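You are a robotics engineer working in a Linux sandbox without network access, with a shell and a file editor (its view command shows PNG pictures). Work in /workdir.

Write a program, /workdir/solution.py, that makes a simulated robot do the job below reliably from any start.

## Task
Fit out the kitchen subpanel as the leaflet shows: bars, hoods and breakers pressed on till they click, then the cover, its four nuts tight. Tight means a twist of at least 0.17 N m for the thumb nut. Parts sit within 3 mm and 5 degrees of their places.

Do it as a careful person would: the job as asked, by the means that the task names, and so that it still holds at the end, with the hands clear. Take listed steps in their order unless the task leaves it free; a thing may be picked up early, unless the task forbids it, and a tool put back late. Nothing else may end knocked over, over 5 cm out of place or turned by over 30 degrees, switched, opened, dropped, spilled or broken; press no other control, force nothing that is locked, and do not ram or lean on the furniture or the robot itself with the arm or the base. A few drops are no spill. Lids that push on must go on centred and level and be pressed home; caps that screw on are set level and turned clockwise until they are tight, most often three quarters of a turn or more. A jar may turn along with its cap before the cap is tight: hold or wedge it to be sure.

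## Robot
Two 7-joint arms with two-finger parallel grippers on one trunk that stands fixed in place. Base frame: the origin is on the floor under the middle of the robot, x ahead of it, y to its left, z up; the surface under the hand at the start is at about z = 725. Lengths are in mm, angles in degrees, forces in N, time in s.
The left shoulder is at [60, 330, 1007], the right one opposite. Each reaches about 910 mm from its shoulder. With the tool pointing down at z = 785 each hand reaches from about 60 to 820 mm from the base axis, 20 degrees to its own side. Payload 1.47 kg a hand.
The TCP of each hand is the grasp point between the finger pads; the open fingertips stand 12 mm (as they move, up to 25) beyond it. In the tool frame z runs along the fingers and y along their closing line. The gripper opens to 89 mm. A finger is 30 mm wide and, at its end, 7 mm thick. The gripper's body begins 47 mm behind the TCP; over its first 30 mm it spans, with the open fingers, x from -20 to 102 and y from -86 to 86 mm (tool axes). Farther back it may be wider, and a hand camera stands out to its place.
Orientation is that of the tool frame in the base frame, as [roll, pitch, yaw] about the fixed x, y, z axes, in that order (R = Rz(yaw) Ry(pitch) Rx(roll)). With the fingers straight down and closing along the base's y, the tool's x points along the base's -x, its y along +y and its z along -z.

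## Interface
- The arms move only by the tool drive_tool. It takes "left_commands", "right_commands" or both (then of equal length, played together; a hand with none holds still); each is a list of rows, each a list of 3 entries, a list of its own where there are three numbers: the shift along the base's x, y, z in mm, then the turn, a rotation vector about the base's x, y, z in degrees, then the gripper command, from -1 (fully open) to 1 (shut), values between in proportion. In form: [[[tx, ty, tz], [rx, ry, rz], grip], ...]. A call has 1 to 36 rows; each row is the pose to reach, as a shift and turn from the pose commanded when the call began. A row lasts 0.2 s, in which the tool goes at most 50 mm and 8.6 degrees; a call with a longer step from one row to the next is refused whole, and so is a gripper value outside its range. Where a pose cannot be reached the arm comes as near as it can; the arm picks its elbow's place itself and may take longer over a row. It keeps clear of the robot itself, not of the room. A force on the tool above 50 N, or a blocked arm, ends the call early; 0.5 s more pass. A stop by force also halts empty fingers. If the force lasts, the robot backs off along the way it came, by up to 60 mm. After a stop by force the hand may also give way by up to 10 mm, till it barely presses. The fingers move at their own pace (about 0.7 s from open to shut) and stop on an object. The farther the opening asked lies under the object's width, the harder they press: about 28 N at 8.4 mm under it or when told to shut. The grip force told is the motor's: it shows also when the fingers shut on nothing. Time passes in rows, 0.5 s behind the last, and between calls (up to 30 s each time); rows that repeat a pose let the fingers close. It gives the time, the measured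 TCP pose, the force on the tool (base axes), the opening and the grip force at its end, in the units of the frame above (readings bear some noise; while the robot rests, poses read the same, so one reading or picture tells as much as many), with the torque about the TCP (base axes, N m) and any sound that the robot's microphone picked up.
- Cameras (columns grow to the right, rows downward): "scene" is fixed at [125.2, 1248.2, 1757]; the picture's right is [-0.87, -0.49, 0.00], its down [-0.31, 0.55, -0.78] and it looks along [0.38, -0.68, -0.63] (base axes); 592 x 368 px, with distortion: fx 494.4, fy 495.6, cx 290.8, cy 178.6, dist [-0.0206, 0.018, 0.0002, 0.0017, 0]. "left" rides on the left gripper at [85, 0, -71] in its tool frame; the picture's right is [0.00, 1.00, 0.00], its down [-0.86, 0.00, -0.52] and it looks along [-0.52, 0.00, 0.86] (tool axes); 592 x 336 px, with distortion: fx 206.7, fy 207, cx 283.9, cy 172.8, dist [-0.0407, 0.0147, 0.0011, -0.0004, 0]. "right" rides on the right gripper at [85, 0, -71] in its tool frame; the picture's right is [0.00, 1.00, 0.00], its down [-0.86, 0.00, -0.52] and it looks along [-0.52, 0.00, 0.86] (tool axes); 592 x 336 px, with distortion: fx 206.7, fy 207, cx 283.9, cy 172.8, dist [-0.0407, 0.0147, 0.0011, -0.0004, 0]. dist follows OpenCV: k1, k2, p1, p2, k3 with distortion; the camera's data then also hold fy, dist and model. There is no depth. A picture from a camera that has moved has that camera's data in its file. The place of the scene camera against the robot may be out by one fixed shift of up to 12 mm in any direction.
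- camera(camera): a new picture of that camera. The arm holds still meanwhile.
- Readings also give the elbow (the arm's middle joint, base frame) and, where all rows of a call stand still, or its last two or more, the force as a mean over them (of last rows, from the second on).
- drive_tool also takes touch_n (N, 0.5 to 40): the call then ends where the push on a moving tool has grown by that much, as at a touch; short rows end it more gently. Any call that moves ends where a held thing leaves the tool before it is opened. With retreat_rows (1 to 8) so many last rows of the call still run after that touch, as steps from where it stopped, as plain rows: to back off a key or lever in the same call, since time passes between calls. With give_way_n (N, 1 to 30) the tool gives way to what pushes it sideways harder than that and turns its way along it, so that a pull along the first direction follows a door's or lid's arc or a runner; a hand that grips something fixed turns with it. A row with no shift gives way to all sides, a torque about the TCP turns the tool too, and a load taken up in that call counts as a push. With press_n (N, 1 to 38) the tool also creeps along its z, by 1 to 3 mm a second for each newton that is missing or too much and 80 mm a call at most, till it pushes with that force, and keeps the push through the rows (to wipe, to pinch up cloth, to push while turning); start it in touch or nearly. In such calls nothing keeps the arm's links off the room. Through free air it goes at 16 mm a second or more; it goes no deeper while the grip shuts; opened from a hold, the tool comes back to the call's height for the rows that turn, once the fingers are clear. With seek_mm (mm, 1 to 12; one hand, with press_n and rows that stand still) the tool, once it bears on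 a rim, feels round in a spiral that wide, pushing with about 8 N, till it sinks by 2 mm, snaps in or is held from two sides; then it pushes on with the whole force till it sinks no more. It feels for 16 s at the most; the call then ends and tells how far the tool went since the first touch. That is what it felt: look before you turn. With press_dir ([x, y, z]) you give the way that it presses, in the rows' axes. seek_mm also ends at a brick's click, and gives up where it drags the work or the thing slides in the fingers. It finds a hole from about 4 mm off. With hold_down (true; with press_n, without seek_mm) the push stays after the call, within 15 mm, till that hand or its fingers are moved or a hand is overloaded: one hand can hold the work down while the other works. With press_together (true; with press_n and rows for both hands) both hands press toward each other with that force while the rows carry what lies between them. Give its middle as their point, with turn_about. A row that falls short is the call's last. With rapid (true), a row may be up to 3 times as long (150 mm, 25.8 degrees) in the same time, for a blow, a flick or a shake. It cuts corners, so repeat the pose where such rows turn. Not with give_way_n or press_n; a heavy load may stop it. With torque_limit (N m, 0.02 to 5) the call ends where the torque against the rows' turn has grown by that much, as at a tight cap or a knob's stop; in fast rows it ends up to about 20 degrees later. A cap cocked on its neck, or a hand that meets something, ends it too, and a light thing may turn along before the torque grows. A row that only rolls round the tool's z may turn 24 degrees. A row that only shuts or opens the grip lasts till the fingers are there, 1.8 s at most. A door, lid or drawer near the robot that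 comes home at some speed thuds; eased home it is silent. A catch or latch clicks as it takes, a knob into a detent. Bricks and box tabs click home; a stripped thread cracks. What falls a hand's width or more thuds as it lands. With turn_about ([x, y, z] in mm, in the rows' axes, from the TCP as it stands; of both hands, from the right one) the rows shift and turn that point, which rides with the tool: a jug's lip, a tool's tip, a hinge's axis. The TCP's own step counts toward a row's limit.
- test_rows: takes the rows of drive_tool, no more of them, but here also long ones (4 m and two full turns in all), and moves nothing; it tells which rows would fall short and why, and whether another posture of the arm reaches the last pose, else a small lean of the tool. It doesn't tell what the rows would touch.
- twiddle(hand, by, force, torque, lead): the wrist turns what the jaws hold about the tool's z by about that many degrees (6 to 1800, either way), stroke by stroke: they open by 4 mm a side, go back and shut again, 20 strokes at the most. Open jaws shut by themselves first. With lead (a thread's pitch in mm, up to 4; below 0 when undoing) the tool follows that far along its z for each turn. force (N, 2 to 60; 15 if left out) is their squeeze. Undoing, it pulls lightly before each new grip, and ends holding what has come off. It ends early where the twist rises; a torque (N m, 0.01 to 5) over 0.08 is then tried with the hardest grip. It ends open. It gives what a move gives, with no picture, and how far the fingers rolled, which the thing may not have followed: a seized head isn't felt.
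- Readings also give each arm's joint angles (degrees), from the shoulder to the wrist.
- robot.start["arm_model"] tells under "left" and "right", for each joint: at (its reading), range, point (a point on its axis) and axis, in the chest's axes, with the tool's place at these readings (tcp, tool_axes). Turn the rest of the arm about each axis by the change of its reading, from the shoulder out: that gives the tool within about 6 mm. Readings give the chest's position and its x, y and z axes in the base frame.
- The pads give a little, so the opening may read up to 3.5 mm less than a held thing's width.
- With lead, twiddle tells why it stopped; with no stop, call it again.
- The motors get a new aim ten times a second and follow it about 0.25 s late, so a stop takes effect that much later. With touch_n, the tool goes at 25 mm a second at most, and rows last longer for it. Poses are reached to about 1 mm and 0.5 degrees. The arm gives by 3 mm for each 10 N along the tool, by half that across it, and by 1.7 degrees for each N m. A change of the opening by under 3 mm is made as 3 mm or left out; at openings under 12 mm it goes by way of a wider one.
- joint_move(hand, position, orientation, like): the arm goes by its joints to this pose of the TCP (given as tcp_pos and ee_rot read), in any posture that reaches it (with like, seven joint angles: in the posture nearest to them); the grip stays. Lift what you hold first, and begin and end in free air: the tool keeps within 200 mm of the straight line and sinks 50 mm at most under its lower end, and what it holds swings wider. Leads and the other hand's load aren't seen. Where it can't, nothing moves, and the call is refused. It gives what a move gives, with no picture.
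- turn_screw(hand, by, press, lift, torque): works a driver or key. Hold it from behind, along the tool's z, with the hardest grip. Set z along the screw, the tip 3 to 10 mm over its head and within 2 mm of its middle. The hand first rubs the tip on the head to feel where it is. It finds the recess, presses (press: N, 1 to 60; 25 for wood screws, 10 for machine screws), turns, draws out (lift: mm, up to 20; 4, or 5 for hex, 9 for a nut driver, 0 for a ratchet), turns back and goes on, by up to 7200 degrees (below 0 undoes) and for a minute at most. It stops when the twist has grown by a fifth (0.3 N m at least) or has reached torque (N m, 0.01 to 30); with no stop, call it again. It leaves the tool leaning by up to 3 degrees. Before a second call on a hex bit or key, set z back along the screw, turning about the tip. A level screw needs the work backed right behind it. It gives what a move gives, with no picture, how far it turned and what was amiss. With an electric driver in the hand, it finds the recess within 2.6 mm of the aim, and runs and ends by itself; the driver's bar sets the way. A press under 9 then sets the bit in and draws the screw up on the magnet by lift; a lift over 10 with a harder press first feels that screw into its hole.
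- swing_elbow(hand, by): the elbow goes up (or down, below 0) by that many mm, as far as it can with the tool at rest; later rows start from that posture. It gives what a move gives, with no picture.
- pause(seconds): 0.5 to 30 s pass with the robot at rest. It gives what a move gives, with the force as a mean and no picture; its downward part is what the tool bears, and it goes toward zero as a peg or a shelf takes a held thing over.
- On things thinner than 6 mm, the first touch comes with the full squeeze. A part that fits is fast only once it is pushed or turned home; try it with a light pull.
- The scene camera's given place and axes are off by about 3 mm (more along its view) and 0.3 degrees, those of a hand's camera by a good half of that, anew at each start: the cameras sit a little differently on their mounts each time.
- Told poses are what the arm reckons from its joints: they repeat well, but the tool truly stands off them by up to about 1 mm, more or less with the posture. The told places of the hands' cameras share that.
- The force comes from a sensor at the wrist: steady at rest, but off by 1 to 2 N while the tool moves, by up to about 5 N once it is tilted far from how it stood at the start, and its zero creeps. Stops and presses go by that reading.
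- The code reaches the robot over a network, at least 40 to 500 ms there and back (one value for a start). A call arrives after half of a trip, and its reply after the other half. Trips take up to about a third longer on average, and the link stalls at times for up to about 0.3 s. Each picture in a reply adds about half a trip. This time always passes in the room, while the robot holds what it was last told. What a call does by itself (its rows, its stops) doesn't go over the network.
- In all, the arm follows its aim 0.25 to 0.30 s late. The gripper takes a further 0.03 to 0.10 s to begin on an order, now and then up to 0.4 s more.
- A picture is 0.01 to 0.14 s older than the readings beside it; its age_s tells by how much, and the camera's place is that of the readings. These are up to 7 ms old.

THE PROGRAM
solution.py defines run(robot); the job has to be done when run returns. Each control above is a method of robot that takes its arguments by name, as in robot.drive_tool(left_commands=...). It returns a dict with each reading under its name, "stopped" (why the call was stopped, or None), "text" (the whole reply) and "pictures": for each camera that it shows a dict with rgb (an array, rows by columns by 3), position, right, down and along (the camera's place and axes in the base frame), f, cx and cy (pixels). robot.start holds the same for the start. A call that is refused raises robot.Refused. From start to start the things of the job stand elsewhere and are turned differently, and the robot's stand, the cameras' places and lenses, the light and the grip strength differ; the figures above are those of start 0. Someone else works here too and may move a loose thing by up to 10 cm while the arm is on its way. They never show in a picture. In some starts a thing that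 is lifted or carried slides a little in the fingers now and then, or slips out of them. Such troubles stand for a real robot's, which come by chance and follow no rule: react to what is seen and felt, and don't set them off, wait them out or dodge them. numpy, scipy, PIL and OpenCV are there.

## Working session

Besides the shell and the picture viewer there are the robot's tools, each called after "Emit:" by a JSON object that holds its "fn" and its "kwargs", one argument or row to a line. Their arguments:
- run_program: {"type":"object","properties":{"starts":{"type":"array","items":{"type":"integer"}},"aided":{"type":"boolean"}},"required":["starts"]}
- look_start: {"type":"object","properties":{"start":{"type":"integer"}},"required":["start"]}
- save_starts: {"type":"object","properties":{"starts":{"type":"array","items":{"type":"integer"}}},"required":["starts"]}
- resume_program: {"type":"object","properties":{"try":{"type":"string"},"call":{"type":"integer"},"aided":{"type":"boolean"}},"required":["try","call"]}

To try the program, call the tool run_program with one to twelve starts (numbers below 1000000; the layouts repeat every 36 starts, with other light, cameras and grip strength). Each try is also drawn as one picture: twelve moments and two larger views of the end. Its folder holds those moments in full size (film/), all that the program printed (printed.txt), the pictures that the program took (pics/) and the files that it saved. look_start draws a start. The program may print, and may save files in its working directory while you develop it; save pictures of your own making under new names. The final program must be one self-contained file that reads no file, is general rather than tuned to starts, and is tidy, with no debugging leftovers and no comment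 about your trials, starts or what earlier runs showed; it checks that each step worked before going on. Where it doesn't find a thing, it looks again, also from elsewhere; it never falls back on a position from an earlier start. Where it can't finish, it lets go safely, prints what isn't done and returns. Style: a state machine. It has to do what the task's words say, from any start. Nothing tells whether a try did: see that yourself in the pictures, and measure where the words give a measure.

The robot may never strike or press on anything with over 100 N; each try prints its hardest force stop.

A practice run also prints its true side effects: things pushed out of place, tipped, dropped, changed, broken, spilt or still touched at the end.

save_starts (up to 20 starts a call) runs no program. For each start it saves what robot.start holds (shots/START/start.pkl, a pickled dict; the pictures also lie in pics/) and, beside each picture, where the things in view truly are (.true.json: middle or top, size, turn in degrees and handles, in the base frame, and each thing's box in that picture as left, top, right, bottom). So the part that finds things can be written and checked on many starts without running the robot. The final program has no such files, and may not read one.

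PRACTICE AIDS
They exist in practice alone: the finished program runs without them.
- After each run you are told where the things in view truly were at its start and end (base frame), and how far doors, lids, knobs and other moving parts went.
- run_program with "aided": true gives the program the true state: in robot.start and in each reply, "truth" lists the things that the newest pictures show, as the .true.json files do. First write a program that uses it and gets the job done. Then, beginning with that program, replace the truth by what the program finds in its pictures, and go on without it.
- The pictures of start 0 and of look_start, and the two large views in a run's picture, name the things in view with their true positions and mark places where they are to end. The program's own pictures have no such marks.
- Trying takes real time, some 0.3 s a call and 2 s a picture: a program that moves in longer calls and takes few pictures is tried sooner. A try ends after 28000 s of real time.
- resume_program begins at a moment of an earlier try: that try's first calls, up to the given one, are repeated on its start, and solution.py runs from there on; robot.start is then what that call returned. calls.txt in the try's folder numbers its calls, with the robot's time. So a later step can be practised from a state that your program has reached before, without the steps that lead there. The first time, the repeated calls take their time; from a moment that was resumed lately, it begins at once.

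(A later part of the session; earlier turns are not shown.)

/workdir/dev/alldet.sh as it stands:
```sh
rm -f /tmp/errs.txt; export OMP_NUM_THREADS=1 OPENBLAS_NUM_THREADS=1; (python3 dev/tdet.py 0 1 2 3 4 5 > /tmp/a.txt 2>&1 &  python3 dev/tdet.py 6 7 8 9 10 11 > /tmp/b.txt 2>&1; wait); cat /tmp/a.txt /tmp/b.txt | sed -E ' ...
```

```bash
cd /workdir; cat src/p5.py
```

```text
# ---------------------------------------------------------------- planning

EASY_REACH = 697
DROP = 11.5


@dataclass
class Plan:
    """A hand takes a thing by a grasp and brings it to a goal, perhaps by way of the other hand."""
    cost: float
    thing: Thing
    hand: Hand
    pose: np.ndarray
    grasp: Grasp
    goal: np.ndarray
    seat: tuple = None
    site: np.ndarray = None
    second: Grasp = None

    def tool_poses(self):
        """The poses that each hand has to reach."""
        if self.site is None:
            return {self.hand: [self.pose @ self.grasp.pose, self.goal @ self.grasp.pose]}
        taking = self.site @ self.second.pose
        return {self.hand: [self.pose @ self.grasp.pose, self.site @ self.grasp.pose],
                self.hand.other: [backed(taking, 130), taking, self.goal @ self.second.pose]}


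def grasps_of(thing):
    """The ways to hold a thing. A stray part is pinched from above as it lies, if need be with less play."""
    shape, grasps = thing.shape, []
    if not thing.astray or shape is COVER:
        return shape.grasps
    leans = frame(grid(steps(30, 15), steps(45, 15), [0]))
    tools = inverse(thing.pose) @ (upright_tool(thing.middle, np.arange(0, 360, 15))[:, None] @ leans).reshape(-1, 4, 4)
    x, y, z = np.moveaxis((shape.skin[0] - shape.middle) @ tools[:, :3, :3], -1, 0)
    _, across, along = np.moveaxis(shape.skin[1] @ tools[:, :3, :3], -1, 0)
    faces = [ramp(side * across, 0.5, 1) * ramp(np.abs(along), 0.6, 0.1) for side in (-1, 1)]
    for offset, depth in itertools.product(steps(shape.radius + 5, 7), (6, 10, 15, 22)):
        strip = np.abs(x - offset) < 14
        tip = np.where(strip, z, 1e3).min(1) + depth
        pinched = strip & (z < tip[:, None])
        low, high = np.where(pinched, y, 1e3).min(1), np.where(pinched, y, -1e3).max(1)
        area = shape.step ** 2 * np.minimum(*[(pinched * face * (np.abs(y - end[:, None]) < 5)).sum(1)
                                              for face, end in zip(faces, (low, high))])
        for k in np.flatnonzero((area > 25) & (high - low < FULLY_OPEN - 8)):
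            width, middle = 2 * np.ceil((high - low)[k] / 2), (low + high)[k] / 2
            pose = tools[k] @ shift((offset, middle, tip[k] - fingertip(width)))
            cost = 300 / area[k] + np.hypot(offset, middle) / 15 + 30 / depth
            grasps += [Grasp(pose, width, cost), Grasp(pose, width - PLAY / 2, cost + 5)]
    return grasps


class Planner:
    """Finds the easiest way to get a part to its seat, or else nearer to that.

    graze: by how much the hand may brush other things; lane: where nothing is to be put down.
    """

    SITES = frame(grid([-15, 0, 15], [-20, 0], [-30, 0, 30])[:, None], grid([520], [-220, -110, 0, 110], [870])).reshape(-1, 4, 4)

    def __init__(self, job, graze=0.0):
        self.job, self.hands, self.panel, self.graze = job, job.hands, job.panel, graze
        self.lane = Boxes()

    def obstacles(self, thing):
        return boxes_of(other for other in self.job.things if other is not thing)

    def crowding(self, tools, widths, obstacles):
        """A cost for the nearness of the open hand to the obstacles; infinite where it would hit them or the bench."""
        cost = np.full(len(tools), np.inf)
        for width in np.unique(widths):
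            body = gripper(width, width + PLAY)
            index = np.flatnonzero((widths == width) & (body.lowest(tools) > BENCH + 2))
            gap = body.gap(tools[index], obstacles, 15, -self.graze) + self.graze
            cost[index] = np.where(gap > 1, 16 / (np.abs(gap) + 2) - 0.9, np.inf)
        return cost

    def ratings(self, places, grasps, obstacles, lift=0.0):
        """Cost of holding a thing, as an array over the hands, its places and the grasps."""
        tools = places[:, None] @ np.array([grasp.pose for grasp in grasps])
        widths = np.broadcast_to([grasp.width for grasp in grasps], tools.shape[:2])
        cost = np.array([hand.strain(tools) for hand in self.hands]) + [grasp.cost for grasp in grasps]
        open_ones = np.isfinite(cost).any(0)
        near = self.crowding(tools[open_ones], widths[open_ones], obstacles)
        if lift:
            near = np.minimum(near, 8 + self.crowding(raised(tools[open_ones], lift), widths[open_ones], obstacles))
        cost[:, open_ones] += near
        for hand, tool in self.job.failures:
            alike = (norm(tools[..., :3, 3] - tool[:3, 3], axis=-1) < 15) & ((tools * tool)[..., :3, :3].sum((-1, -2)) > 2.9)
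            cost[self.hands.index(hand)] += 4 * alike
        return cost

    def picks(self, thing):
        """The best pick of a thing by each hand and grasp: its cost, and the thing's pose among its like turns."""
        places = thing.pose @ thing.shape.turns[:1 if thing.astray else None]
        cost = self.ratings(places, grasps_of(thing), self.obstacles(thing))
        return cost.min(1), places[cost.argmin(1)]

    def fittings(self, shape, seat):
        """The same for holding a part in its seat."""
        places = self.panel.pose @ shift(seat) @ shape.turns
        fits = np.array([grasp.fits for grasp in shape.grasps])
        grasps = [grasp for grasp in shape.grasps if grasp.fits]
        cost = np.full((2, len(places), len(fits)), np.inf)
        cost[..., fits] = self.ratings(places, grasps, boxes_of([self.panel, self.job.leaflet]), DROP * bool(shape.push))
        cost[..., fits] += [tilt_of(grasp.pose) / 10 for grasp in grasps]
        return cost.min(1), places[cost.argmin(1)]

    def first_in_reach(self, plans):
        for plan in sorted(plans, key=lambda plan: plan.cost)[:10]:
            short = [(hand, tools) for hand, tools in plan.tool_poses().items() if not hand.can_reach(*tools)]
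            if not short:
                return plan
        return None

    def next_move(self, steps_left):
        """A plan that gets a stray back onto the bench, the enclosure into reach, or a part toward its seat."""
        strays = [thing for thing in self.job.loose if thing.astray]
        later = [seat for step in steps_left for _, seat in step]
        seats = later if steps_left[0][0][0] is COVER else [seat for _, seat in steps_left[0]]
        self.lane, plan = self.swept(self.pull(later, later)[0]), None
        if strays:
            return self.set_aside(strays, self.hands) or self.drag(strays)
        if self.shortfall(seats, np.zeros((1, 3)))[0] > 8:
            move, in_the_way = self.pull(seats, later)
            self.lane += self.swept(move)
            if move.any():
                plan = self.set_aside(in_the_way, self.hands) or self.wall_grip(move)
        for shape, seat in steps_left[0]:
            plan = plan or self.fit(shape, seat)
        return plan

    def fit(self, shape, seat):
        """A plan that fits one of the parts of this shape, or that prepares for it."""
        fit_cost, goals = self.fittings(shape, seat)
        things = [thing for thing in self.job.loose if thing.shape is shape and thing.pose is not None]
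        picks, plans = {thing: self.picks(thing) for thing in things}, []
        for thing, (cost, poses) in picks.items():
            total = cost + fit_cost
            for h, k in cheapest(total, 5):
                plans.append(Plan(total[h, k], thing, self.hands[h], poses[h, k], shape.grasps[k], goals[h, k], seat))
        if 30 < shape.radius < 100 and min([plan.cost for plan in plans], default=np.inf) > fit_cost.min() + 8:
            for thing in sorted(things, key=lambda thing: picks[thing][0].min())[:2]:
                plans += self.hand_overs(thing, *picks[thing], fit_cost, goals, seat)
        takers = [hand for hand, cost in zip(self.hands, fit_cost.min(1)) if cost < fit_cost.min() + 4]
        return self.first_in_reach(plans) or self.set_aside(things, takers, True) or self.make_room(things, takers)

    def hand_overs(self, thing, pick_cost, poses, fit_cost, goals, seat):
        grasps, plans = thing.shape.grasps, []
        for h, giver in enumerate(self.hands):
            firsts = np.array([k for k, in cheapest(pick_cost[h], 80)], int)
            for j, in cheapest(fit_cost[1 - h], 24):
                second = grasps[j]
                for k, gap in list(zip(*self.compatible(grasps, firsts, second)))[:12]:
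                    sites = self.sites(thing.shape, giver, grasps[k], second)
                    cost = giver.strain(sites @ grasps[k].pose) + giver.other.strain(sites @ second.pose)
                    cost += 2 * (self.panel.shape.bounds.at(self.panel.pose).hide(1e4 * Z, sites[:, :3, 3] * (X + Y) + BENCH * Z))
                    total = pick_cost[h, k] + fit_cost[1 - h, j] + cost.min() / 2 + 20 / gap
                    if np.isfinite(total):
                        plans.append(Plan(total, thing, giver, poses[h, k], grasps[k], goals[1 - h, j], seat,
                                          sites[cost.argmin()], second))
        return plans

    @staticmethod
    def compatible(grasps, firsts, second):
        """Those of the first grasps that leave room for the second hand to come and the first to go, with their gaps."""
        taker = gripper(second.width, second.width + PLAY).at(second.pose)
        poses, gaps = np.array([grasp.pose for grasp in grasps]), np.full(len(grasps), np.inf)
        widths = np.array([grasp.width for grasp in grasps])
        for coming, going in ((0, 0), (30, 0), (0, 30)):
            for width in np.unique(widths[firsts]):
                index = firsts[widths[firsts] == width]
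                tools = shift(coming * second.pose[:3, 2]) @ backed(poses[index], going)
                gaps[index] = np.minimum(gaps[index], gripper(width, width + PLAY).gap(tools, taker, 12))
            firsts = firsts[gaps[firsts] > 4]
        return firsts, gaps[firsts]

    def sites(self, shape, giver, first, second):
        """Poses of a part between the hands, with the two tools in a V."""
        own, other = first.pose[:3, 2], second.pose[:3, 2]
        up, left = -unit(own + other + 1e-3), unit(other - own + 1e-3) * giver.side
        return self.SITES @ inverse(from_axes(unit(np.cross(left, up)), up, shape.middle))

    def free_spots(self, thing):
        """Places on the bench with room for the thing, and a cost for each."""
        low, high = self.job.area
        radius = norm(np.sort(thing.shape.bounds.halves[0])[1:])
        spots = grid(*[np.arange(low[k] + radius + 10, high[k] - radius, 20) for k in (0, 1)], [BENCH + 5])
        post = Boxes(np.eye(4), (0, 0, 60))
        room = post.gap(shift(spots), self.obstacles(thing) + self.lane, radius + 60) - radius
        spots = spots[(room > 10) & ~self.job.taken(spots, radius)] * (X + Y)
        return spots, 60 / (post.gap(shift(spots + BENCH * Z), self.obstacles(thing), radius + 60) - radius + 1) - 1

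    def set_aside(self, things, takers, improve=False, held_by=None):
        """A plan that puts one of the things down elsewhere, as well placed as can be for a hand that fits it."""
        plans = []
        for thing in things:
            shape, obstacles = thing.shape, self.obstacles(thing)
            spots, spot_cost = self.free_spots(thing)
            spot_cost += norm(spots - thing.middle * (X + Y), axis=1) / 300
            places = shift(spots)[:, None, None] @ spin(np.arange(0, 360, 30))[:, None] @ thing.rests
            cost = self.prospect(shape, places, takers)
            if improve:
                cost[cost > self.prospect(shape, thing.pose, takers) - 0.5] = np.inf
            cost += spot_cost[:, None, None]
            grasps = [held_by.grasp] if held_by else grasps_of(thing)
            if not grasps:
                continue
            ends = thing.rests @ np.array([grasp.pose for grasp in grasps])[:, None]
            lowest = np.array([gripper(grasp.width, grasp.width + PLAY).lowest(end) for grasp, end in zip(grasps, ends)])
            falls = np.maximum(BENCH + 2.5 - lowest, 0)
            fall_cost = np.where((falls < 16) & (tilt_of(ends) < 62), falls, np.inf)
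            if held_by:
                picks = [(0, held_by, thing.pose, 0)]
            else:
                outlook = (cost.min((0, 1), initial=np.inf) + fall_cost + (tilt_of(ends) / 30) ** 2).min(1)
                pick_cost, poses = self.picks(thing)
                picks = [(pick_cost[h, k], self.hands[h], poses[h, k], k) for h, k in cheapest(pick_cost + outlook, 40)]
            for first, hand, pose, k in picks:
                grasp, usable = grasps[k], np.isfinite(fall_cost[k])
                goals = raised(places[:, :, usable], falls[k, usable]).reshape(-1, 4, 4)
                total = (cost + fall_cost[k])[:, :, usable].ravel() + hand.strain(goals @ grasp.pose) + first
                best = np.array(cheapest(total, 12), int).ravel()
                total = total[best] + self.crowding(goals[best] @ grasp.pose, np.full(len(best), grasp.width), obstacles)
                plans += [Plan(total[j], thing, hand, pose, grasp, goals[best[j]]) for j, in cheapest(total, 5 if held_by else 1)]
        return self.first_in_reach(plans)

    def prospect(self, shape, poses, takers):
        """A rough cost of fitting a part that lies in these poses: lying down, it goes by the other hand."""
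        middles, upright = poses[..., :2, :3] @ shape.middle + poses[..., :2, 3], poses[..., 2, 2]
        passed = (upright < 0.9) & (shape.radius > 30)
        distance = np.min([np.where(passed, norm(middles - hand.other.shoulder[:2], axis=-1),
                                    norm(middles - hand.shoulder[:2], axis=-1)) for hand in takers], 0)
        height = poses[..., 2, :3] @ shape.middle + poses[..., 2, 3] - BENCH
        return np.maximum(distance - 600, 0) / 12 + (1 - upright) * (3 if shape.radius > 30 else 20) + height / 15

    def drag(self, things):
        """A plan that drags one of the larger things under the shut fingertips, toward where it can be taken."""
        legs = np.array([0, 5, 10, 15, 20, 35, 55, 80, 105])
        ends = np.tile(grid(np.union1d(-legs, legs), np.union1d(-legs, legs), [0]), (2, 1))
        corners = ends * np.repeat([X, Y], len(ends) // 2, 0)
        paths = np.r_[np.linspace(0 * ends, corners, 6), np.linspace(corners, ends, 6)] @ self.panel.pose[:3, :3].T
        lengths, leans, plans = np.abs(ends).sum(1), frame(grid(steps(15, 15), steps(15, 15), [0])), []
        for thing in filter(lambda thing: 30 < thing.shape.radius < 100, things):
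            obstacles, middles = self.obstacles(thing), (thing.middle + paths[-1])[:, :2]
            gaps = thing.shape.boxes.gap(shift(paths + 3 * Z) @ thing.pose, obstacles, 1).reshape(paths.shape[:2])
            free = (gaps > gaps[0] - 1.5).all(0) & corners.any(1) & ((middles > self.job.area[0]) & (middles < self.job.area[1])).all(1)
            ways = np.array(cheapest(np.where(free, lengths, np.inf), 160), int).ravel()
            takings = grasps_of(thing)
            takings = takings[::2 * (len(takings) // 8000) + 1]
            outlook = [self.ratings(shift([end]) @ thing.pose, takings, obstacles).min() for end in paths[-1, ways]]
            outlook += lengths[ways] / 30 + 4 * (corners != ends).any(1)[ways]
            places, outlook = shift(paths[5, ways[np.argsort(outlook)[:12]]]) @ thing.pose, np.sort(outlook)[:12]
            top = np.append(thing.middle[:2], boxes_of([thing]).corners()[..., 2].max())
            grasps = [Grasp(inverse(thing.pose) @ backed(tool @ shift(off * X), fingertip(0)), 0.0, abs(off) / 4)
                      for turn in range(0, 360, 15) for tool in upright_tool(top, turn) @ leans for off in (0, -9, 9)]
            cost = self.ratings(np.concatenate([[thing.pose], (thing.pose + places) / 2, places]), grasps, obstacles)
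            cost = cost[:, :1] + np.maximum(*np.split(cost[:, 1:], 2, 1)) + outlook[:, None]
            plans += [Plan(cost[h, j, k], thing, self.hands[h], thing.pose, grasps[k], places[j]) for h, j, k in cheapest(cost, 5)]
        return self.first_in_reach(plans)

    def make_room(self, things, takers):
        """A plan that gets things out of a place where they can't be taken as needed, or that clears it."""
        neighbours = [other for other in self.job.loose if other not in things and other.pose is not None
                      and other.shape.radius < 100 and other.shape.boxes.gap(other.pose, boxes_of(things), 60)[0] < 50]
        self.lane += boxes_of(things).grown(50)
        return self.set_aside(things, takers) or self.drag(things) or self.set_aside(neighbours, self.hands)

    def shortfall(self, seats, moves):
        """How far the worst of the seats is out of easy reach after each move of the enclosure."""
        points = apply(self.panel.pose, seats)[:, :2] + moves[:, None, :2]
        return np.min([norm(points - hand.shoulder[:2], axis=2) for hand in self.hands], 0).max(1) - EASY_REACH

    def swept(self, move):
        return sum((ENCLOSURE.bounds.at(shift(move * part) @ self.panel.pose) for part in (0.15, 0.4, 0.7, 1)), Boxes())

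    def pull(self, seats, later):
        """The best move of the enclosure that brings the seats into reach, and the things in its way."""
        moves = grid(np.arange(-170, 1, 10), steps(80, 10), [0])
        corners = ENCLOSURE.bounds.at(self.panel.pose).corners()[0, :, :2] + moves[:, None, :2]
        moves = moves[(corners.min(1) > self.job.area[0] - 10).all(1) & (corners.max(1) < self.job.area[1] + 10).all(1)]
        cost = norm(moves, axis=1) + 20 * np.maximum(self.shortfall(seats, moves), 0)
        rest = self.shortfall(later, moves)
        cost += np.where(rest > 0, 30 + rest, 0)
        others, blocks = [thing for thing in self.job.things if thing is not self.panel and thing.pose is not None], []
        for thing in others:
            poses = shift(moves * np.linspace(0, 1, 6)[:, None, None]) @ self.panel.pose
            gaps = ENCLOSURE.bounds.gap(poses, boxes_of([thing])).reshape(6, -1)
            blocks.append(gaps.min(0) < np.minimum(gaps[0] - 1, 6))
            cost += blocks[-1] * 50 + (gaps[-1] < 22) * 25 if thing.shape.radius < 100 else blocks[-1] * 300
        best = cost.argmin()
        return moves[best], [thing for thing, block in zip(others, blocks) if block[best] and thing.shape.radius < 100]

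    def wall_grip(self, move):
        """A plan that holds the enclosure by a long wall for that move."""
        grasps = [Grasp(upright_tool((x, y, 47 + fingertip(3)), turn), 3.0, abs(x) / 30)
                  for x in steps(80, 20) for y in (-103.6, 103.6) for turn in (0, 180)]
        places = np.array([self.panel.pose, shift(move) @ self.panel.pose])
        cost = self.ratings(places, grasps, self.obstacles(self.panel)).sum(1)
        return self.first_in_reach([Plan(cost[h, k], self.panel, self.hands[h], places[0], grasps[k], places[1])
                                    for h, k in cheapest(cost, 6)])


def cheapest(costs, count):
    """Indices of the lowest finite costs."""
    order = np.argsort(costs, axis=None)[:count]
    return list(zip(*np.unravel_index(order[np.isfinite(costs.ravel()[order])], costs.shape)))
```

```bash
cd /workdir; cat src/p6.py; cat dev/tail.py
```

```text
# ---------------------------------------------------------------- the job

VIEWPOINTS = [
    {"right": [(415, -330), (665, -330), (665, -80), (415, -80)],
     "left": [(415, 660), (665, 660), (665, 420), (665, 170), (415, 170), (415, 420)]},
    {"right": [(540, -420), (740, -200), (540, -200), (540, 40)], "left": [(540, 540), (740, 300), (540, 300)]},
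]
TAKEN = (3, 0.5, 0.5, 0.2, 0.3, 0.2), grid(steps(5, 1), [0], [0], [0], [0], [0])
CARRIED = (0.6, 0.5, 4, 0.2, 1.5, 0.2), grid([0], [0], np.arange(-3, 13), [0], steps(9, 1.5), [0])
THREAD = 6
SEATED = 5
TWIST = 0.28
MOST_SETBACKS = 9
MOST_PLANS = 25


class Job:
    """The state machine: each state is a method that does its step and returns the next state."""

    def __init__(self, robot):
        self.refusal = robot.Refused
        readings = dict(robot.start)
        self.hands = [Hand(robot, name, readings) for name in HANDS]
        self.hands[0].other, self.hands[1].other = reversed(self.hands)
        self.panel, self.leaflet = Thing(ENCLOSURE), Thing(LEAFLET)
        self.loose = [Thing(shape) for step in STEPS for shape, _ in step]
        self.steps = [list(step) for step in STEPS]
        self.area = self.plan = self.lost = None
        self.failures, self.blocked = [], []
        self.setbacks = self.plans = self.clicks = 0
        self.outdated = False

    def run(self):
        state = self.survey
        while state:
            state = self.step(state)

    def step(self, state):
        try:
            return state()
        except (Setback, self.refusal) as trouble:
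            print(f"Setback in {state.__name__}: {trouble}")
            self.setbacks += 1
            if state in (self.give_up, self.finish):
                return None
            return self.recover if self.setbacks <= MOST_SETBACKS else self.give_up

    @property
    def things(self):
        return [self.panel, self.leaflet, *self.loose]

    @property
    def missing(self):
        return [thing for thing in self.things if thing.pose is None]

    @property
    def holder(self):
        return next((hand for hand in self.hands if hand.load), None)

    def taken(self, spots, radius):
        return (norm(spots[:, None, :2] - np.reshape(self.blocked, (-1, 2)), axis=2) < radius + 60).any(1)

    # ---- moving and looking

    def travel(self, hand, goal):
        obstacles = boxes_of([self.leaflet]) + hand.other.body.at(hand.other.pose)
        hand.follow(hand.route(hand.pose, goal, obstacles), 25 if hand.load else 40)
        if hand.load and not hand.holds(hand.grasp.width):
            raise Setback(f"the {hand.load.shape.name} slipped out")

    def park(self, hand):
        if norm(hand.pose[:3, 3] - hand.home[:3, 3]) > 20:
            self.travel(hand, hand.home)
            if (np.abs(hand.reading("joint angles")).take([0, 2]) > (100, 30)).any():
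                hand.unwind()

    def hover(self, hand, tool):
        """Brings the hand over a pose, clear of everything on the bench."""
        self.park(hand.other)
        self.travel(hand, raised(tool, max(CARRY_HEIGHT - hand.body.lowest(tool), 0)))

    def descend(self, hand, tool):
        """Lines the hand up over a pose and lowers it; gives the height left where something was in the way."""
        lined_up = raised(tool, max(hand.pose[2, 3] - tool[2, 3] - 3, 0))
        touched = hand.feel(lined_up, tool)
        return hand.pose[2, 3] - tool[2, 3] if touched else 0.0

    def rise(self, hand):
        height = CARRY_HEIGHT - hand.body.lowest(hand.pose)
        if height > 1:
            hand.move(raised(hand.pose, height))

    def relocate(self, thing, view):
        """Refines the pose of a thing on the bench; tells whether the view shows it about where it was."""
        others = [other for other in self.things if other is not thing]
        tries = level_moves(5, 1, steps(2, 1) * np.degrees(1.5 / thing.shape.radius))
        pose, met = align(thing.shape, thing.pose, [view], boxes_of(others, "cores"), LYING, tries=tries)
        gain, seen, _ = Matcher([view], boxes_of(others)).score(thing.shape, pose[None], [view])[:, 0]
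        if met < 0.3 or gain < -0.1 * seen:
            return False
        thing.pose = thing.shape.settled(pose)
        return True

    def measure_grasp(self, hand, view, freedom):
        """Measures how the load sits in the fingers: off their middle when just taken, or slid down when carried."""
        part, tool = hand.load, hand.pose
        blockers = boxes_of([self.panel], "cores") if freedom is TAKEN else Boxes()
        pose, met = align(part.shape, part.pose, [view], blockers, freedom[0], tool[:3, :3], freedom[1])
        if met >= 0.25:
            hand.hold(part, replace(hand.grasp, pose=inverse(pose) @ tool))
        return met >= 0.25

    def check_grasp(self, hand, view):
        if not self.measure_grasp(hand, view, CARRIED):
            raise Setback(f"the {hand.load.shape.name} doesn't sit in the fingers as it should")

    def check_panel(self, view):
        if not self.relocate(self.panel, view):
            raise Setback("the enclosure is not where it was")

    def look_over_bench(self, viewpoints):
        views = []
        for hand in self.hands[::-1]:
            self.park(hand.other)
            hand.aim_fingers(FULLY_OPEN)
            shots = []
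            for x, y in viewpoints[hand.name]:
                self.travel(hand, upright_tool((x, y, 945), 0, 31))
                shots.append(hand.shoot())
            if hand.wood is None:
                hand.offset = np.median([OpenFingers.camera_offset(picture, tool) for picture, tool, _ in shots], 0)
                hand.wood = np.median([np.log(rgb[0] / rgb[2]) for rgb in (hand.view(*shot).bench + 5 for shot in shots)])
            views += [hand.view(*shot) for shot in shots]
        return views

    def look_closely(self, place):
        """Views from six points over a place."""
        views = []
        eyes = apply(place, [(-100, -45, 0), (0, -45, 0), (100, -45, 0), (100, 45, 0), (0, 45, 0), (-100, 45, 0)])
        hand = min(self.hands, key=lambda hand: norm(eyes - hand.shoulder, axis=1).max())
        self.park(hand.other)
        hand.aim_fingers(FULLY_OPEN)
        for eye in eyes:
            outward = (eye - hand.shoulder) * (X + Y)
            at = hand.shoulder * (X + Y) + unit(outward) * np.clip(norm(outward) - 50, 340, EASY_REACH - 15) + 885 * Z
            self.travel(hand, upright_tool(at, heading(outward), 8))
            views.append(hand.look())
        return views

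    # ---- states

    def survey(self):
        """Looks over the bench with both hands, and again from elsewhere while anything is missing."""
        views, last_pose = [], self.panel.pose
        for hand in self.hands:
            hand.unwind()
        for viewpoints in VIEWPOINTS:
            views += self.look_over_bench(viewpoints)
            for thing in self.things:
                thing.pose, thing.astray = None, False
            detect([self.panel], [], views)
            if self.panel.pose is None:
                self.panel.pose = last_pose
            detect(self.things[1:], [self.panel], views)
            if not self.missing:
                break
        if self.panel.pose is None or self.leaflet.pose is None:
            raise Setback("not found: " + ", ".join(thing.shape.name for thing in self.missing))
        if self.area is None:
            corners = boxes_of([self.panel, *self.loose]).corners().reshape(-1, 3)[:, :2]
            self.area = np.array([corners.min(0), corners.max(0)])
        self.blocked, self.outdated = [], False
        return self.search if self.missing else self.choose

    def search(self):
        """Looks for a part that has fallen into the enclosure, or onto other things near where it was lost."""
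        lost = self.lost or self.panel
        thing = max(self.missing, key=lambda thing: (thing.shape is lost.shape, thing.shape.radius))
        known = [other for other in self.things if other.pose is not None]
        best = 0.9 if thing.shape.colour == "grey" else 0.6
        for place in self.panel.pose, shift(lost.middle):
            backdrops = [Backdrop(view, known) for view in self.look_closely(place)]
            merit, pose = find_stray(thing.shape, backdrops, boxes_of(known))
            if merit > best:
                best, thing.pose, thing.astray = merit, pose, True
            if best > 1:
                break
        return self.choose

    def choose(self):
        """Plans the next move: a part toward its seat, or the enclosure into reach."""
        if not self.steps:
            return self.finish
        if self.outdated:
            return self.survey
        for hand in self.hands:
            self.park(hand)
        self.plans += 1
        if self.plans > MOST_PLANS:
            return self.give_up
        self.plan = next(filter(None, (Planner(self, graze).next_move(self.steps) for graze in (0, 2, 4))), None)
        if not self.plan:
            raise Setback(f"no way to go on with the {self.steps[0][0][0].name}")
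        return self.fish if self.plan.thing.astray else self.pick

    def pick(self):
        plan = self.plan
        hand, thing, width = plan.hand, plan.thing, plan.grasp.width
        thing.pose = plan.pose
        if plan.seat:
            plan.goal = inverse(self.panel.pose) @ plan.goal
        if plan.seat and thing.shape is COVER:
            hand.aim_fingers(width + PLAY)
            self.hover(hand, self.panel.pose @ plan.goal @ plan.grasp.pose)
            self.check_panel(hand.look())
        hand.aim_fingers(width + PLAY if width else 0)
        self.hover(hand, thing.pose @ plan.grasp.pose)
        if not self.relocate(thing, hand.look()):
            raise Setback(f"the {thing.shape.name} is not where it was")
        if norm(thing.middle - apply(plan.pose, thing.shape.middle)) > 4:
            return self.choose
        tool = thing.pose @ plan.grasp.pose
        self.failures.append((hand, tool))
        if self.descend(hand, tool) > 3:
            raise Setback(f"something is in the way at the {thing.shape.name}")
        if not width:
            return self.drag
        hand.set_fingers(0)
        if not hand.holds(width):
            hand.set_fingers(width + PLAY)
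            raise Setback(f"the fingers missed the {thing.shape.name}")
        self.failures.pop()
        hand.hold(thing, replace(plan.grasp, pose=plan.grasp.pose @ shift((inverse(tool) @ hand.pose)[:3, 3] * (X + Z))))
        if thing is self.panel:
            return self.pull
        self.measure_grasp(hand, hand.look(), TAKEN)
        return self.put_down if not plan.seat else self.insert if plan.site is None else self.hand_over

    def fish(self):
        """Takes a stray part as it comes between the fingers, and lifts it gently in case it is caught."""
        plan = self.plan
        hand, thing, width = plan.hand, plan.thing, plan.grasp.width
        tool, self.outdated = thing.pose @ plan.grasp.pose, True
        self.failures.append((hand, tool))
        hand.aim_fingers(width + PLAY if width else 0)
        self.hover(hand, backed(tool, 70))
        touched = hand.feel(backed(tool, 70), tool)
        if norm(hand.pose[:3, 3] - tool[:3, 3]) > 12:
            hand.move(backed(tool, 70))
            raise Setback(f"something is in the way at the fallen {thing.shape.name}")
        if not width:
            return self.drag
        if touched:
            hand.bear(4, 3)
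        hand.set_fingers(0)
        tool, opening = hand.pose, hand.reading("opening")
        hand.hold(thing, Grasp(inverse(thing.pose) @ tool, opening + 1))
        if opening < 6 or (hand.feel(raised(tool, 70), force=9) and hand.feel(backed(hand.pose, 70), force=9)):
            hand.feel(tool)
            hand.let_go(6)
            hand.move(backed(tool, 70))
            raise Setback(f"the fallen {thing.shape.name} doesn't come out")
        return self.put_down

    def drag(self):
        plan, hand = self.plan, self.plan.hand
        if not hand.feel(raised(hand.pose, -10)):
            raise Setback(f"the fingertips missed the {plan.thing.shape.name}")
        goal = shift((plan.goal - plan.pose)[:3, 3]) @ hand.pose
        hand.drive(subdivided([hand.pose, goal], 4), press_n=5, press_dir=[0, 0, -1])
        hand.move(backed(hand.pose, 40))
        self.rise(hand)
        return self.survey

    def pull(self):
        hand = self.holder
        goal = shift((self.plan.goal - self.plan.pose)[:3, 3]) @ hand.pose
        hand.drive(subdivided([hand.pose, goal], 4.8), touch_n=30)
        hand.stay(4, give_way_n=1)
        hand.let_go()
        self.rise(hand)
        self.check_panel(hand.look())
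        return self.choose

    def hand_over(self):
        plan, giver = self.plan, self.holder
        taker, part, width = giver.other, giver.load, plan.second.width
        self.travel(giver, plan.site @ giver.grasp.pose)
        self.check_grasp(giver, giver.look())
        taker.aim_fingers(width + PLAY)
        self.travel(taker, backed(part.pose @ plan.second.pose, 130))
        taker.move(backed(part.pose @ plan.second.pose, 60))
        try:
            tries = grid(steps(3, 1), steps(3, 1), steps(3, 1), [0], [0], [0])
            pose, met = align(part.shape, part.pose, [taker.look()], Boxes(), (2, 2, 2, 0.5, 1.5, 0.5), giver.pose[:3, :3], tries)
            if met < 0.25:
                raise Setback(f"the {part.shape.name} is not seen in the other hand")
            tool = pose @ plan.second.pose
            if taker.feel(backed(tool, 52), tool):
                raise Setback("the hands touched")
            taker.set_fingers(0)
            if not taker.holds(width):
                raise Setback(f"the fingers missed the {part.shape.name}")
        except Setback:
            taker.set_fingers(width + PLAY)
            taker.move(backed(taker.pose, 70))
            raise
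        giver.let_go()
        taker.hold(part, plan.second)
        self.measure_grasp(taker, taker.look(), TAKEN)
        giver.move(backed(giver.pose, 110))
        return self.insert

    def put_down(self):
        hand = self.holder
        part, goal = hand.load, self.plan.goal
        self.hover(hand, goal @ hand.grasp.pose)
        if not self.outdated:
            self.check_grasp(hand, hand.look())
        if part.astray:
            self.descend(hand, raised(goal @ hand.grasp.pose, -25))
        elif self.descend(hand, raised(goal @ hand.grasp.pose, -8)) > 18:
            self.blocked.append(part.middle[:2])
            raise Setback(f"something lies where the {part.shape.name} was to go")
        hand.let_go()
        part.pose = part.shape.settled(part.pose)
        self.outdated |= not np.allclose(goal[2], self.plan.pose[2], atol=0.5)
        self.rise(hand)
        return self.choose

    def insert(self):
        """Lowers the held part into its seat, feeling round for it where it catches."""
        hand, goal = self.holder, self.plan.goal
        part = hand.load
        heights = np.arange(4, 90, 2)
        near = part.shape.boxes.gap(raised(goal, heights), self.panel.shape.boxes, 4) < 3.5
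        entry = heights[near].max(initial=4) + 4
        crowded = gripper(hand.grasp.width).gap(goal @ hand.grasp.pose, self.panel.shape.boxes)[0] < 0.5
        end, slack = (THREAD, 3.3) if part.shape is NUT else (DROP * crowded, SEATED)

        def tool(height):
            return raised(self.panel.pose @ goal @ hand.grasp.pose, height)

        def height():
            return (inverse(self.panel.pose) @ part.pose)[2, 3] - goal[2, 3]

        def sight():
            view = hand.look()
            self.check_grasp(hand, view)
            if part.shape is not COVER:
                self.check_panel(view)

        self.hover(hand, tool(0))
        self.clicks = hand.clicks + 1
        sight()
        if self.descend(hand, tool(entry)):
            raise Setback(f"something is in the way of the {part.shape.name}")
        for _ in range(3):
            sight()
            self.descend(hand, tool(end if crowded else end - 2.5))
            if height() > end + slack:
                hand.bear(6)
            if height() > end + slack and not crowded:
                hand.bear(10, seek_mm=4)
            if height() < end + slack:
                return self.screw if part.shape is NUT else self.lay if part.shape is COVER else self.push if crowded else self.press
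            hand.move(raised(hand.pose, entry - height()))
        raise Setback(f"the {part.shape.name} doesn't go into its seat")

    def press(self):
        hand = self.holder
        hand.press(38, self.clicks)
        return self.push if hand.clicks < self.clicks else self.leave

    def push(self):
        """Presses the part home with the fingertips."""
        hand = self.holder
        part, (top, opening) = hand.load, hand.load.shape.push
        seat = self.panel.pose @ self.plan.goal
        side = 180 * (hand.grasp.pose[0, 0] < 0)
        tool = seat @ upright_tool((0, 0, top + fingertip(opening)), side)
        hand.let_go(10)
        hand.move(raised(hand.pose, 25))
        hand.aim_fingers(opening)
        hand.move(raised(tool, 25))
        hand.feel(raised(tool, -3))
        hand.press(47, self.clicks)
        if hand.clicks < self.clicks:
            raise Setback(f"the {part.shape.name} doesn't click")
        return self.leave

    def lay(self):
        """Makes sure that the cover lies flat, with all four studs through it."""
        hand = self.holder
        hand.bear(8)
        self.check_grasp(hand, hand.look())
        hand.ease()
        holes = np.c_[STUDS, np.zeros(4)]
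        if (apply(hand.load.pose, holes) - apply(self.panel.pose @ self.plan.goal, holes))[:, 2].max() > 7:
            raise Setback("the cover hangs on a stud")
        return self.leave

    def screw(self):
        """Runs the nut down its stud until the twist tells that it is tight."""
        hand, turned, stopped = self.holder, 0, None
        at = apply(self.panel.pose, self.plan.seat) + (THREAD + 3.5 + fingertip(hand.grasp.width)) * Z
        hand.let_go()
        hand.move(upright_tool(at, heading(hand.pose[:3, 0])))
        for _ in range(4):
            if not stopped and turned < 540 * THREAD:
                reply = hand.call("twiddle", hand=hand.name, by=1800, lead=1.0, torque=TWIST)
                turned, stopped = turned + abs(reply["fingers rolled"]), reply["stopped"]
        hand.aim_fingers(hand.reading("opening"))
        if "torque" not in str(stopped) or turned < 180 * THREAD:
            raise Setback(f"the nut isn't tight after {turned:.0f} degrees: {stopped}")
        return self.leave

    def leave(self):
        plan = self.plan
        hand = plan.hand if plan.site is None else plan.hand.other
        if hand.load:
            hand.let_go()
        self.rise(hand)
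        self.loose.remove(plan.thing)
        self.panel.shape = self.panel.shape.joined(plan.thing.shape, plan.seat)
        self.steps[0].remove((plan.thing.shape, plan.seat))
        self.steps = [step for step in self.steps if step]
        self.setbacks = self.plans = 0
        return self.choose

    def recover(self):
        """Withdraws the hands and puts down what they hold, so that the bench can be surveyed again."""
        self.outdated = True
        for hand in self.hands:
            if hand.load and (hand.load is self.panel or not hand.holds(hand.grasp.width)):
                self.lost = replace(hand.load)
                hand.let_go()
            self.rise(hand)
        hand = self.holder
        if not hand:
            return self.survey
        self.park(hand.other)
        self.plan = Planner(self).set_aside([hand.load], self.hands, held_by=hand)
        if not self.plan:
            raise Setback(f"no place to put the {hand.load.shape.name} down")
        return self.put_down

    def give_up(self):
        print("Not done:", ", ".join(shape.name for step in self.steps for shape, _ in step))
        hand = self.holder
        if hand:
            hand.feel(raised(hand.pose, BENCH - 3 - hand.body.lowest(hand.pose)))
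            hand.let_go()
        return self.finish

    def finish(self):
        for hand in self.hands:
            self.park(hand)
        if not self.steps:
            print("The subpanel is fitted out.")
        return None


def run(robot):
    Job(robot).run()


# ================= development only
import pickle, sys, os, time, traceback
np.set_printoptions(precision=1, suppress=True, linewidth=200)
LOG = None
def log(*a):
    print(*a, file=LOG or sys.stdout, flush=True)
class Proxy:
    def __init__(s, robot, n=0): s._r, s.n, s.start, s.Refused, s.last = robot, n, robot.start, robot.Refused, robot.start
    def __getattr__(s, name):
        def f(**kw):
            s.n += 1
            try: r = getattr(s._r, name)(**kw)
            except s.Refused as e: log(s.n, 'REFUSED', name, e); raise
            if name == 'test_rows':
                if 'every row' not in r['text']: log(s.n, 'test', r['text'][:260].replace('\n', ' | '))
                return r
            s.last = r
            if name == 'camera': return r
            h = kw.get('hand') or ('left' if 'left_commands' in kw else 'right'); rows = kw.get(h + '_commands', [])
            opt = {k: v for k, v in kw.items() if not k.endswith('commands') and k not in ('hand', 'press_dir', 'like', 'position', 'orientation')}
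            extra = [l for l in r['text'].split('\n') if not l.startswith(('left', 'right', 'chest', 't:'))]
            log(f"{s.n} t{r['t']:.0f} {h[0]} {name[:5]}{len(rows)}", opt or '', np.array(r[h + '_tcp_pos']), 'F', np.array(r[h + '_contact_force']), 'T', r[h + '_ft_torque'], 'o', r[h + '_opening'], 'q', [int(q) for q in r[h + '_joint angles']], ' | '.join(extra))
            return r
        return f
def _named(): return {k: v for k, v in globals().items() if isinstance(v, (type, Shape)) and (isinstance(v, Shape) or v.__module__ == Job.__module__)}
def dump(obj, path):
    ids = {id(v): k for k, v in _named().items()}
    class P(pickle.Pickler):
        def persistent_id(s, o): return 'ROBOT' if isinstance(o, Proxy) else 'REF' if isinstance(o, type) and o.__name__ == 'Refused' else ids.get(id(o))
    with open(path, 'wb') as f: P(f).dump(obj)
def load(path, robot=None):
    class U(pickle.Unpickler):
        def persistent_load(s, k): return robot if k == 'ROBOT' else getattr(robot, 'Refused', KeyError) if k == 'REF' else globals()[k]
    return U(open(path, 'rb')).load()
_align = align; STATE = {'n': 0, 'quiet': False, 'job': None}
TRUE = {'enclosure': 'subpanel enclosure', 'cover': 'panel cover', 'hood': 'lug hood', 'nut': 'thumb nut'}
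def overlay(view, model, pose, blockers, Zm=2):
    im = cv2.resize((255 * (np.clip(view.rgb, 0, 255)[..., ::-1] / 255) ** .7).astype(np.uint8), None, fx=Zm, fy=Zm, interpolation=cv2.INTER_CUBIC)
    P = apply(pose, model.edges[0]); P = P[view.shows(P)]
    if len(P): P = P[~(blockers + view.hands + model.cores.at(pose)).hide(view.eye, P)]
    for q in view.project(P): cv2.circle(im, tuple(np.round((q * Zm + (Zm - 1) / 2) * 16).astype(int)), 10, (0, 255, 0), -1, cv2.LINE_AA, 4)
    return im
def align(model, pose, views, blockers, spread, axes=np.eye(3), tries=None):
    new, met = _align(model, pose, views, blockers, spread, axes, tries)
    job = STATE['job']
    if job and tries is not None and isinstance(model, Shape):
        robot = job.hands[0].robot; STATE['n'] += 1; c = apply(new, model.middle)
        th = [t for t in robot.last.get('truth') or [] if t['name'] == TRUE.get(model.name, model.name)]
        e = min([c - t['centre'] for t in th], key=norm) if th else ''
        name = f"a{robot.n:04d}_{model.name.split()[0]}"
        log('   align', name, f'met {met:.2f}', 'moved', (c - apply(pose, model.middle)) @ axes, turn_of(new @ inverse(pose)) @ axes, 'err', e if len(e) == 0 or model.name == 'enclosure' else e @ axes, f'yaw {heading(new[:3, 0]):.2f}', (lambda t: (t['yaw'], t['tilt']))(min(th, key=lambda t: norm(c - t['centre']))) if th else '')
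        cv2.imwrite(name + '.jpg', overlay(views[0], model, new, blockers))
    return new, met
_find_stray = find_stray
def find_stray(shape, backdrops, obstacles):
    merit, pose = _find_stray(shape, backdrops, obstacles); job = STATE['job']
    if job and pose is not None:
        c = apply(pose, shape.middle); robot = job.hands[0].robot
        th = [t for t in robot.last.get('truth') or [] if t['name'] == TRUE.get(shape.name, shape.name)]
        log('   stray', shape.name, f'merit {merit:.2f}', c, 'err', min([c - t['centre'] for t in th], key=norm) if th else '')
        v = min((b.view for b in backdrops), key=lambda v: norm(v.project(c) - (296, 130)))
        cv2.imwrite(f'f{robot.n:04d}_{shape.name.split()[0]}.jpg', overlay(v, shape, pose, Boxes()))
    return merit, pose
_shoot = Hand.shoot
def shoot(self):
    r = _shoot(self)
    if STATE['job']: dump(dict(shot=r, hand=self.name, offset=self.offset, wood=self.wood, truth=self.robot.last.get('truth'), things=[(t.shape.name, t.pose) for t in STATE['job'].things], steps=STATE['job'].steps), f's{self.robot.n:04d}.pkl')
    return r
Hand.shoot = shoot
def describe(p):
    d = lambda T: f"{T[:3, 3]} tilt {tilt_of(T):.0f}"
    s = f"PLAN {p.thing.shape.name} {p.hand.name} cost {p.cost:.1f} w{p.grasp.width:.0f} at {d(p.pose @ p.grasp.pose)} up {p.pose[2, :3]} -> "
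    if p.site is not None: s += f"HO {p.site[:3, 3]} g2 {p.second.pose[:3, 3]} "
    return s + f"{p.seat} {d(p.goal @ (p.second or p.grasp).pose)} up {p.goal[2, :3]}"
def run(robot):
    global LOG
    LOG = open('log.txt', 'w'); robot = Proxy(robot)
    if RESUME:
        robot.n = int(RESUME.split('j')[-1][:4]); job, name = load(RESUME, robot); state = getattr(job, name)
        job.hands[0].readings.update({k: v for k, v in robot.start.items()})
    else:
        job = Job(robot); state = job.survey
    STATE['job'] = job; t0 = time.time()
    import io, contextlib
    if 'experiment' in globals(): state = experiment(job, state)
    while state:
        if state.__name__ in STOP(job): break
        for k in ('pictures', 'truth', 'arm_model'): job.hands[0].readings.pop(k, None)
        job.panel.shape.__dict__.pop('skin', None) if job.panel.shape is not ENCLOSURE and False else None
        dump((job, state.__name__), f'j{robot.n:04d}_{state.__name__}.pkl')
        log(f'== {robot.n} {state.__name__} real {time.time() - t0:.0f} cpu {time.process_time():.0f}')
        out = io.StringIO()
        try:
            with contextlib.redirect_stdout(out): nxt = job.step(state)
        except Exception:
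            log(traceback.format_exc()); print(traceback.format_exc()[-700:]); break
        if out.getvalue(): log('!!', out.getvalue().strip()); print(robot.n, out.getvalue().strip()[:150])
        if state == job.choose and nxt in (job.pick, job.fish): log(describe(job.plan))
        if state == job.search: log('strays', [(t.shape.name, (inverse(job.panel.pose) @ t.pose @ shift(t.shape.middle))[:3, 3], t.middle, t.pose[2, :3]) for t in job.loose if t.astray], 'missing', len(job.missing))
        if state == job.survey: log([(t.shape.name[:8], None if t.pose is None else t.middle.round().tolist()) for t in job.things], [h.offset for h in job.hands])
        state = nxt
    print('left:', sum(map(len, job.steps)), 't', robot.last.get('t'), 'real', round(time.time() - t0))
```

```bash
cd /workdir; sed -n 260,352p src/p3.py
```

```text
def detect(missing, known, views):
    """Gives a pose to those of the missing things that the views show beside the known ones."""
    large = [thing for thing in missing if thing.shape.radius > 100]
    for group in [[thing] for thing in large] + [[thing for thing in missing if thing not in large]]:
        for _ in range(5):
            wanted = [thing for thing in group if thing.pose is None]
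            matcher, candidates = Matcher(views, boxes_of(known + missing)), []
            for shape in dict.fromkeys(thing.shape for thing in wanted):
                alike = sum(thing.shape.colour == shape.colour for thing in wanted)
                found = [matcher.recognise(shape, spot) for spot in matcher.spots(shape, alike + 3)]
                candidates += [(merit, shape, pose) for merit, pose in found if merit]
            taken, waiting = [], set()
            for _, shape, pose in sorted(candidates, key=lambda entry: -entry[0]):
                open_ones = [thing for thing in wanted if thing.shape is shape and thing.pose is None]
                if not open_ones or shape in waiting:
                    continue
                gap = shape.boxes.gap(pose, boxes_of(taken))[0]
                if gap > 8 and shape.boxes.gap(pose, boxes_of(known + missing))[0] > -8:
                    open_ones[0].pose = pose
                    taken.append(open_ones[0])
                elif gap > -12:
                    waiting.add(shape)
            if not taken:
                break


class Backdrop:
    """What a view shows beyond the known things: their depth, the colours they don't explain, and the edges."""

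    def __init__(self, view, things):
        self.view = view
        self.rays = grid(*map(np.arange, view.size[::-1]), [1])[:, [1, 0, 2]].reshape(*view.size[::-1], 3)
        self.rays = self.rays @ inverse(view.matrix[:, :3]).T
        self.depth = ((view.eye[2] - BENCH) / np.maximum(-self.rays[..., 2], 0.05)).astype(np.float32)
        tint = np.full(self.depth.shape, COLOURS.index("wood"))
        boxes = boxes_of(things)
        for pose, half, corners, colour in zip(boxes.poses, boxes.halves, boxes.corners(),
                                               [colour for thing in things for colour in thing.shape.tints]):
            pixels = np.clip(view.project(corners), 0, view.size).astype(int)
            window = tuple(slice(low, high + 1) for low, high in zip(pixels.min(0), pixels.max(0)))[::-1]
            start, rays = (view.eye - pose[:3, 3]) @ pose[:3, :3], self.rays[window] @ pose[:3, :3] + 1e-9
            enter, leave = (-start - half * np.sign(rays)) / rays, (-start + half * np.sign(rays)) / rays
            hit = (enter.max(2) < leave.min(2)) & (enter.max(2) < self.depth[window])
            self.depth[window][hit], tint[window][hit] = enter.max(2)[hit], colour
        self.depth *= view.free_of(Boxes())
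        expected = [cv2.dilate((tint == k).astype(np.float32), np.ones((7, 7))) for k in range(len(COLOURS))]
        explained = ramp((expected * (view.colours + 1)).max(0), 0.4, 1.2)
        xx, xy, yy, gain = np.moveaxis(view.slopes, -1, 0)
        strength = ramp(np.sqrt(xx + yy) * gain, 1.5, 6)
        self.colours = np.minimum(view.colours, np.maximum(view.colours, 0) * (1 - explained)).astype(np.float32)
        self.colours[COLOURS.index("black")] -= ramp(np.sqrt(xx + yy) * gain, 5, 10) / 2
        edges = np.stack([xx - yy, xy], -1) * (strength / (xx + yy + 1e-3))[..., None]
        self.edges = {blur: cv2.GaussianBlur(edges.astype(np.float32), (0, 0), blur) for blur in (3, 1.5, 0.5)}

    def project(self, poses, points):
        """Pixels of the points for each pose, and whether they lie in front of the known things."""
        u, v, depth = ((self.view.matrix @ poses).astype(np.float32) @ np.c_[points, np.ones(len(points))].T.astype(np.float32)).swapaxes(0, 1)
        pixels = np.stack([u, v], -1) / np.maximum(depth, 5)[..., None]
        return pixels, (depth > 5) & (cv2.remap(self.depth, pixels, None, cv2.INTER_NEAREST) > depth - 2)

    def merit(self, shape, poses, blur):
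        """How much of the shape's colours and edges the view bears out in each pose."""
        points, normals, colours, areas = shape.skin
        eyes = np.einsum("nji,nj->ni", poses[:, :3, :3], self.view.eye - poses[:, :3, 3])
        sides = ((eyes - shape.middle) @ Shape.DIRECTIONS.T).argmax(1)
        weights = np.maximum(unit(eyes - shape.middle) @ normals.T, 0) * areas[sides]
        pixels, seen = self.project(poses, points)
        pixels[..., 1] += colours * self.view.size[1]
        fits = (sample(self.colours.reshape(-1, self.view.size[0]), pixels) * seen * weights).sum(1) / weights.sum(1)
        points, directions = (part[::2] for part in shape.edges)
        pixels, seen = self.project(poses, points)
        x, y = np.moveaxis(self.project(poses, points + directions)[0] - pixels, -1, 0)
        found, shown = sample(self.edges[blur], pixels), shape.edges_seen[sides, ::2]
        met = (found[..., 0] * (y * y - x * x) - found[..., 1] * 2 * x * y) / (x * x + y * y + 0.05)
        return fits + 2 * (met * seen * shown).sum(1) / shown.sum(1)


def stray_spots(backdrops, colour, size):
    """Points over the bench at which several views show a patch of the colour that no known thing explains."""
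    points, maps = [], [backdrop.colours[COLOURS.index(colour)] for backdrop in backdrops]
    for backdrop, fits in zip(backdrops, maps):
        _, _, stats, centres = cv2.connectedComponentsWithStats(((fits > 0.3) & (backdrop.depth > 0)).astype(np.uint8))
        for u, v in centres[1:][stats[1:, cv2.CC_STAT_AREA] > 8].round().astype(int):
            ray, eye = backdrop.rays[v, u], backdrop.view.eye
            points.append(eye + np.outer((eye[2] - BENCH - np.arange(4, 130, 2)) / max(-ray[2], 0.3), ray))
    points = np.reshape(points, (-1, 3))
    points = points[((points[:, :2] > WORK_AREA[0]) & (points[:, :2] < WORK_AREA[1])).all(1)]
    votes = np.zeros(len(points))
    for backdrop, fits in zip(backdrops, maps) if len(points) else ():
        pixels, seen = backdrop.project(shift(points[:30000]), [0 * Z])
        near = ramp(norm(points - backdrop.view.eye, axis=1), 400, 200)
```

```bash
cd /workdir; time bash dev/alldet.sh
```

```text
/workdir/dev/tdet.py:38: RuntimeWarning: invalid value encountered in scalar divide
  out.append(f"{t.shape.name[:3]} {norm(e):.1f}{'!!!' if norm(e)>4 and t.shape is not NUT else ''}/{g/seen*10:.0f}/{sh*10:.0f}")
0 10.1s enc 1.1/8/6 | MISSING leaflet | neu 1.5/8/7 | gro 1.3/4/6 | gro 0.6/8/8 | gro 1.6/8/7 | cov 1.9/10/9 
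1 9.8s enc 0.4/8/6 | leaflet [560.4 693.3 856.2] 0.37 0.12 | MISSING neutral bar | gro 2.8/9/9 | gro 2.5/8/6 | gro 2.6/7/4 | cov 403.7!!!/nan/0 
2 9.2s enc 0.6/9/6 | MISSING leaflet | neu 0.4/9/6 | gro 1.1/8/7 | gro 1.1/9/8 | gro 1.5/8/7 | cov 1.5/10/9 
3 11.1s enc 0.9/9/7 | MISSING leaflet | neu 0.5/9/7 | gro 1.3/8/7 | gro 0.8/8/8 | gro 1.1/8/7 | cov 1.1/10/9 
4 12.5s enc 0.8/9/7 | leaflet [658.2 569.4 855.6] 0.20 0.52 | MISSING neutral bar | gro 1.0/8/7 | gro 0.8/7/8 | gro 1.6/8/7 | cov 551.4!!!/7/4 
5 10.5s enc 0.1/8/6 | MISSING leaflet | neu 0.8/9/7 | gro 1.3/9/7 | gro 1.7/8/7 | gro 1.8/9/6 | cov 1.0/10/9 
6 10.4s enc 0.6/9/7 | leaflet [930.8 264.  855.7] 0.93 0.76 | neu 0.7/9/6 | gro 1.3/9/7 | gro 0.8/8/8 | gro 1.0/9/7 | cov 2.1/10/9 
7 10.9s enc 0.8/9/7 | leaflet [938.3 338.7 855.9] 0.91 0.39 | neu 2.0/9/8 | gro 1.8/9/8 | gro 2.3/9/7 | gro 2.8/7/7 | cov 0.4/10/9 
8 9.4s enc 0.4/8/7 | MISSING leaflet | neu 1.0/9/6 | gro 0.9/9/7 | gro 0.8/8/7 | gro 1.3/8/6 | cov 1.3/10/9 
9 9.4s enc 1.0/9/6 | MISSING leaflet | neu 2.0/8/5 | gro 0.3/4/5 | gro 1.3/8/7 | gro 1.6/8/7 | cov 1.5/10/9 
10 9.7s enc 0.4/8/5 | leaflet [925.6 192.  856.2] 0.93 0.68 | neu 1.6/9/8 | gro 1.0/8/8 | gro 1.7/9/6 | gro 1.2/8/7 | cov 1.4/10/9 
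11 10.1s enc 1.0/8/6 | leaflet [925.7 328.9 856. ] 0.94 0.80 | neu 0.4/4/6 | gro 0.8/1/7 | gro 0.1/9/7 | gro 0.4/8/7 | cov 1.9/10/9 
real	1m10.305s
user	2m15.191s
sys	0m1.420s
```

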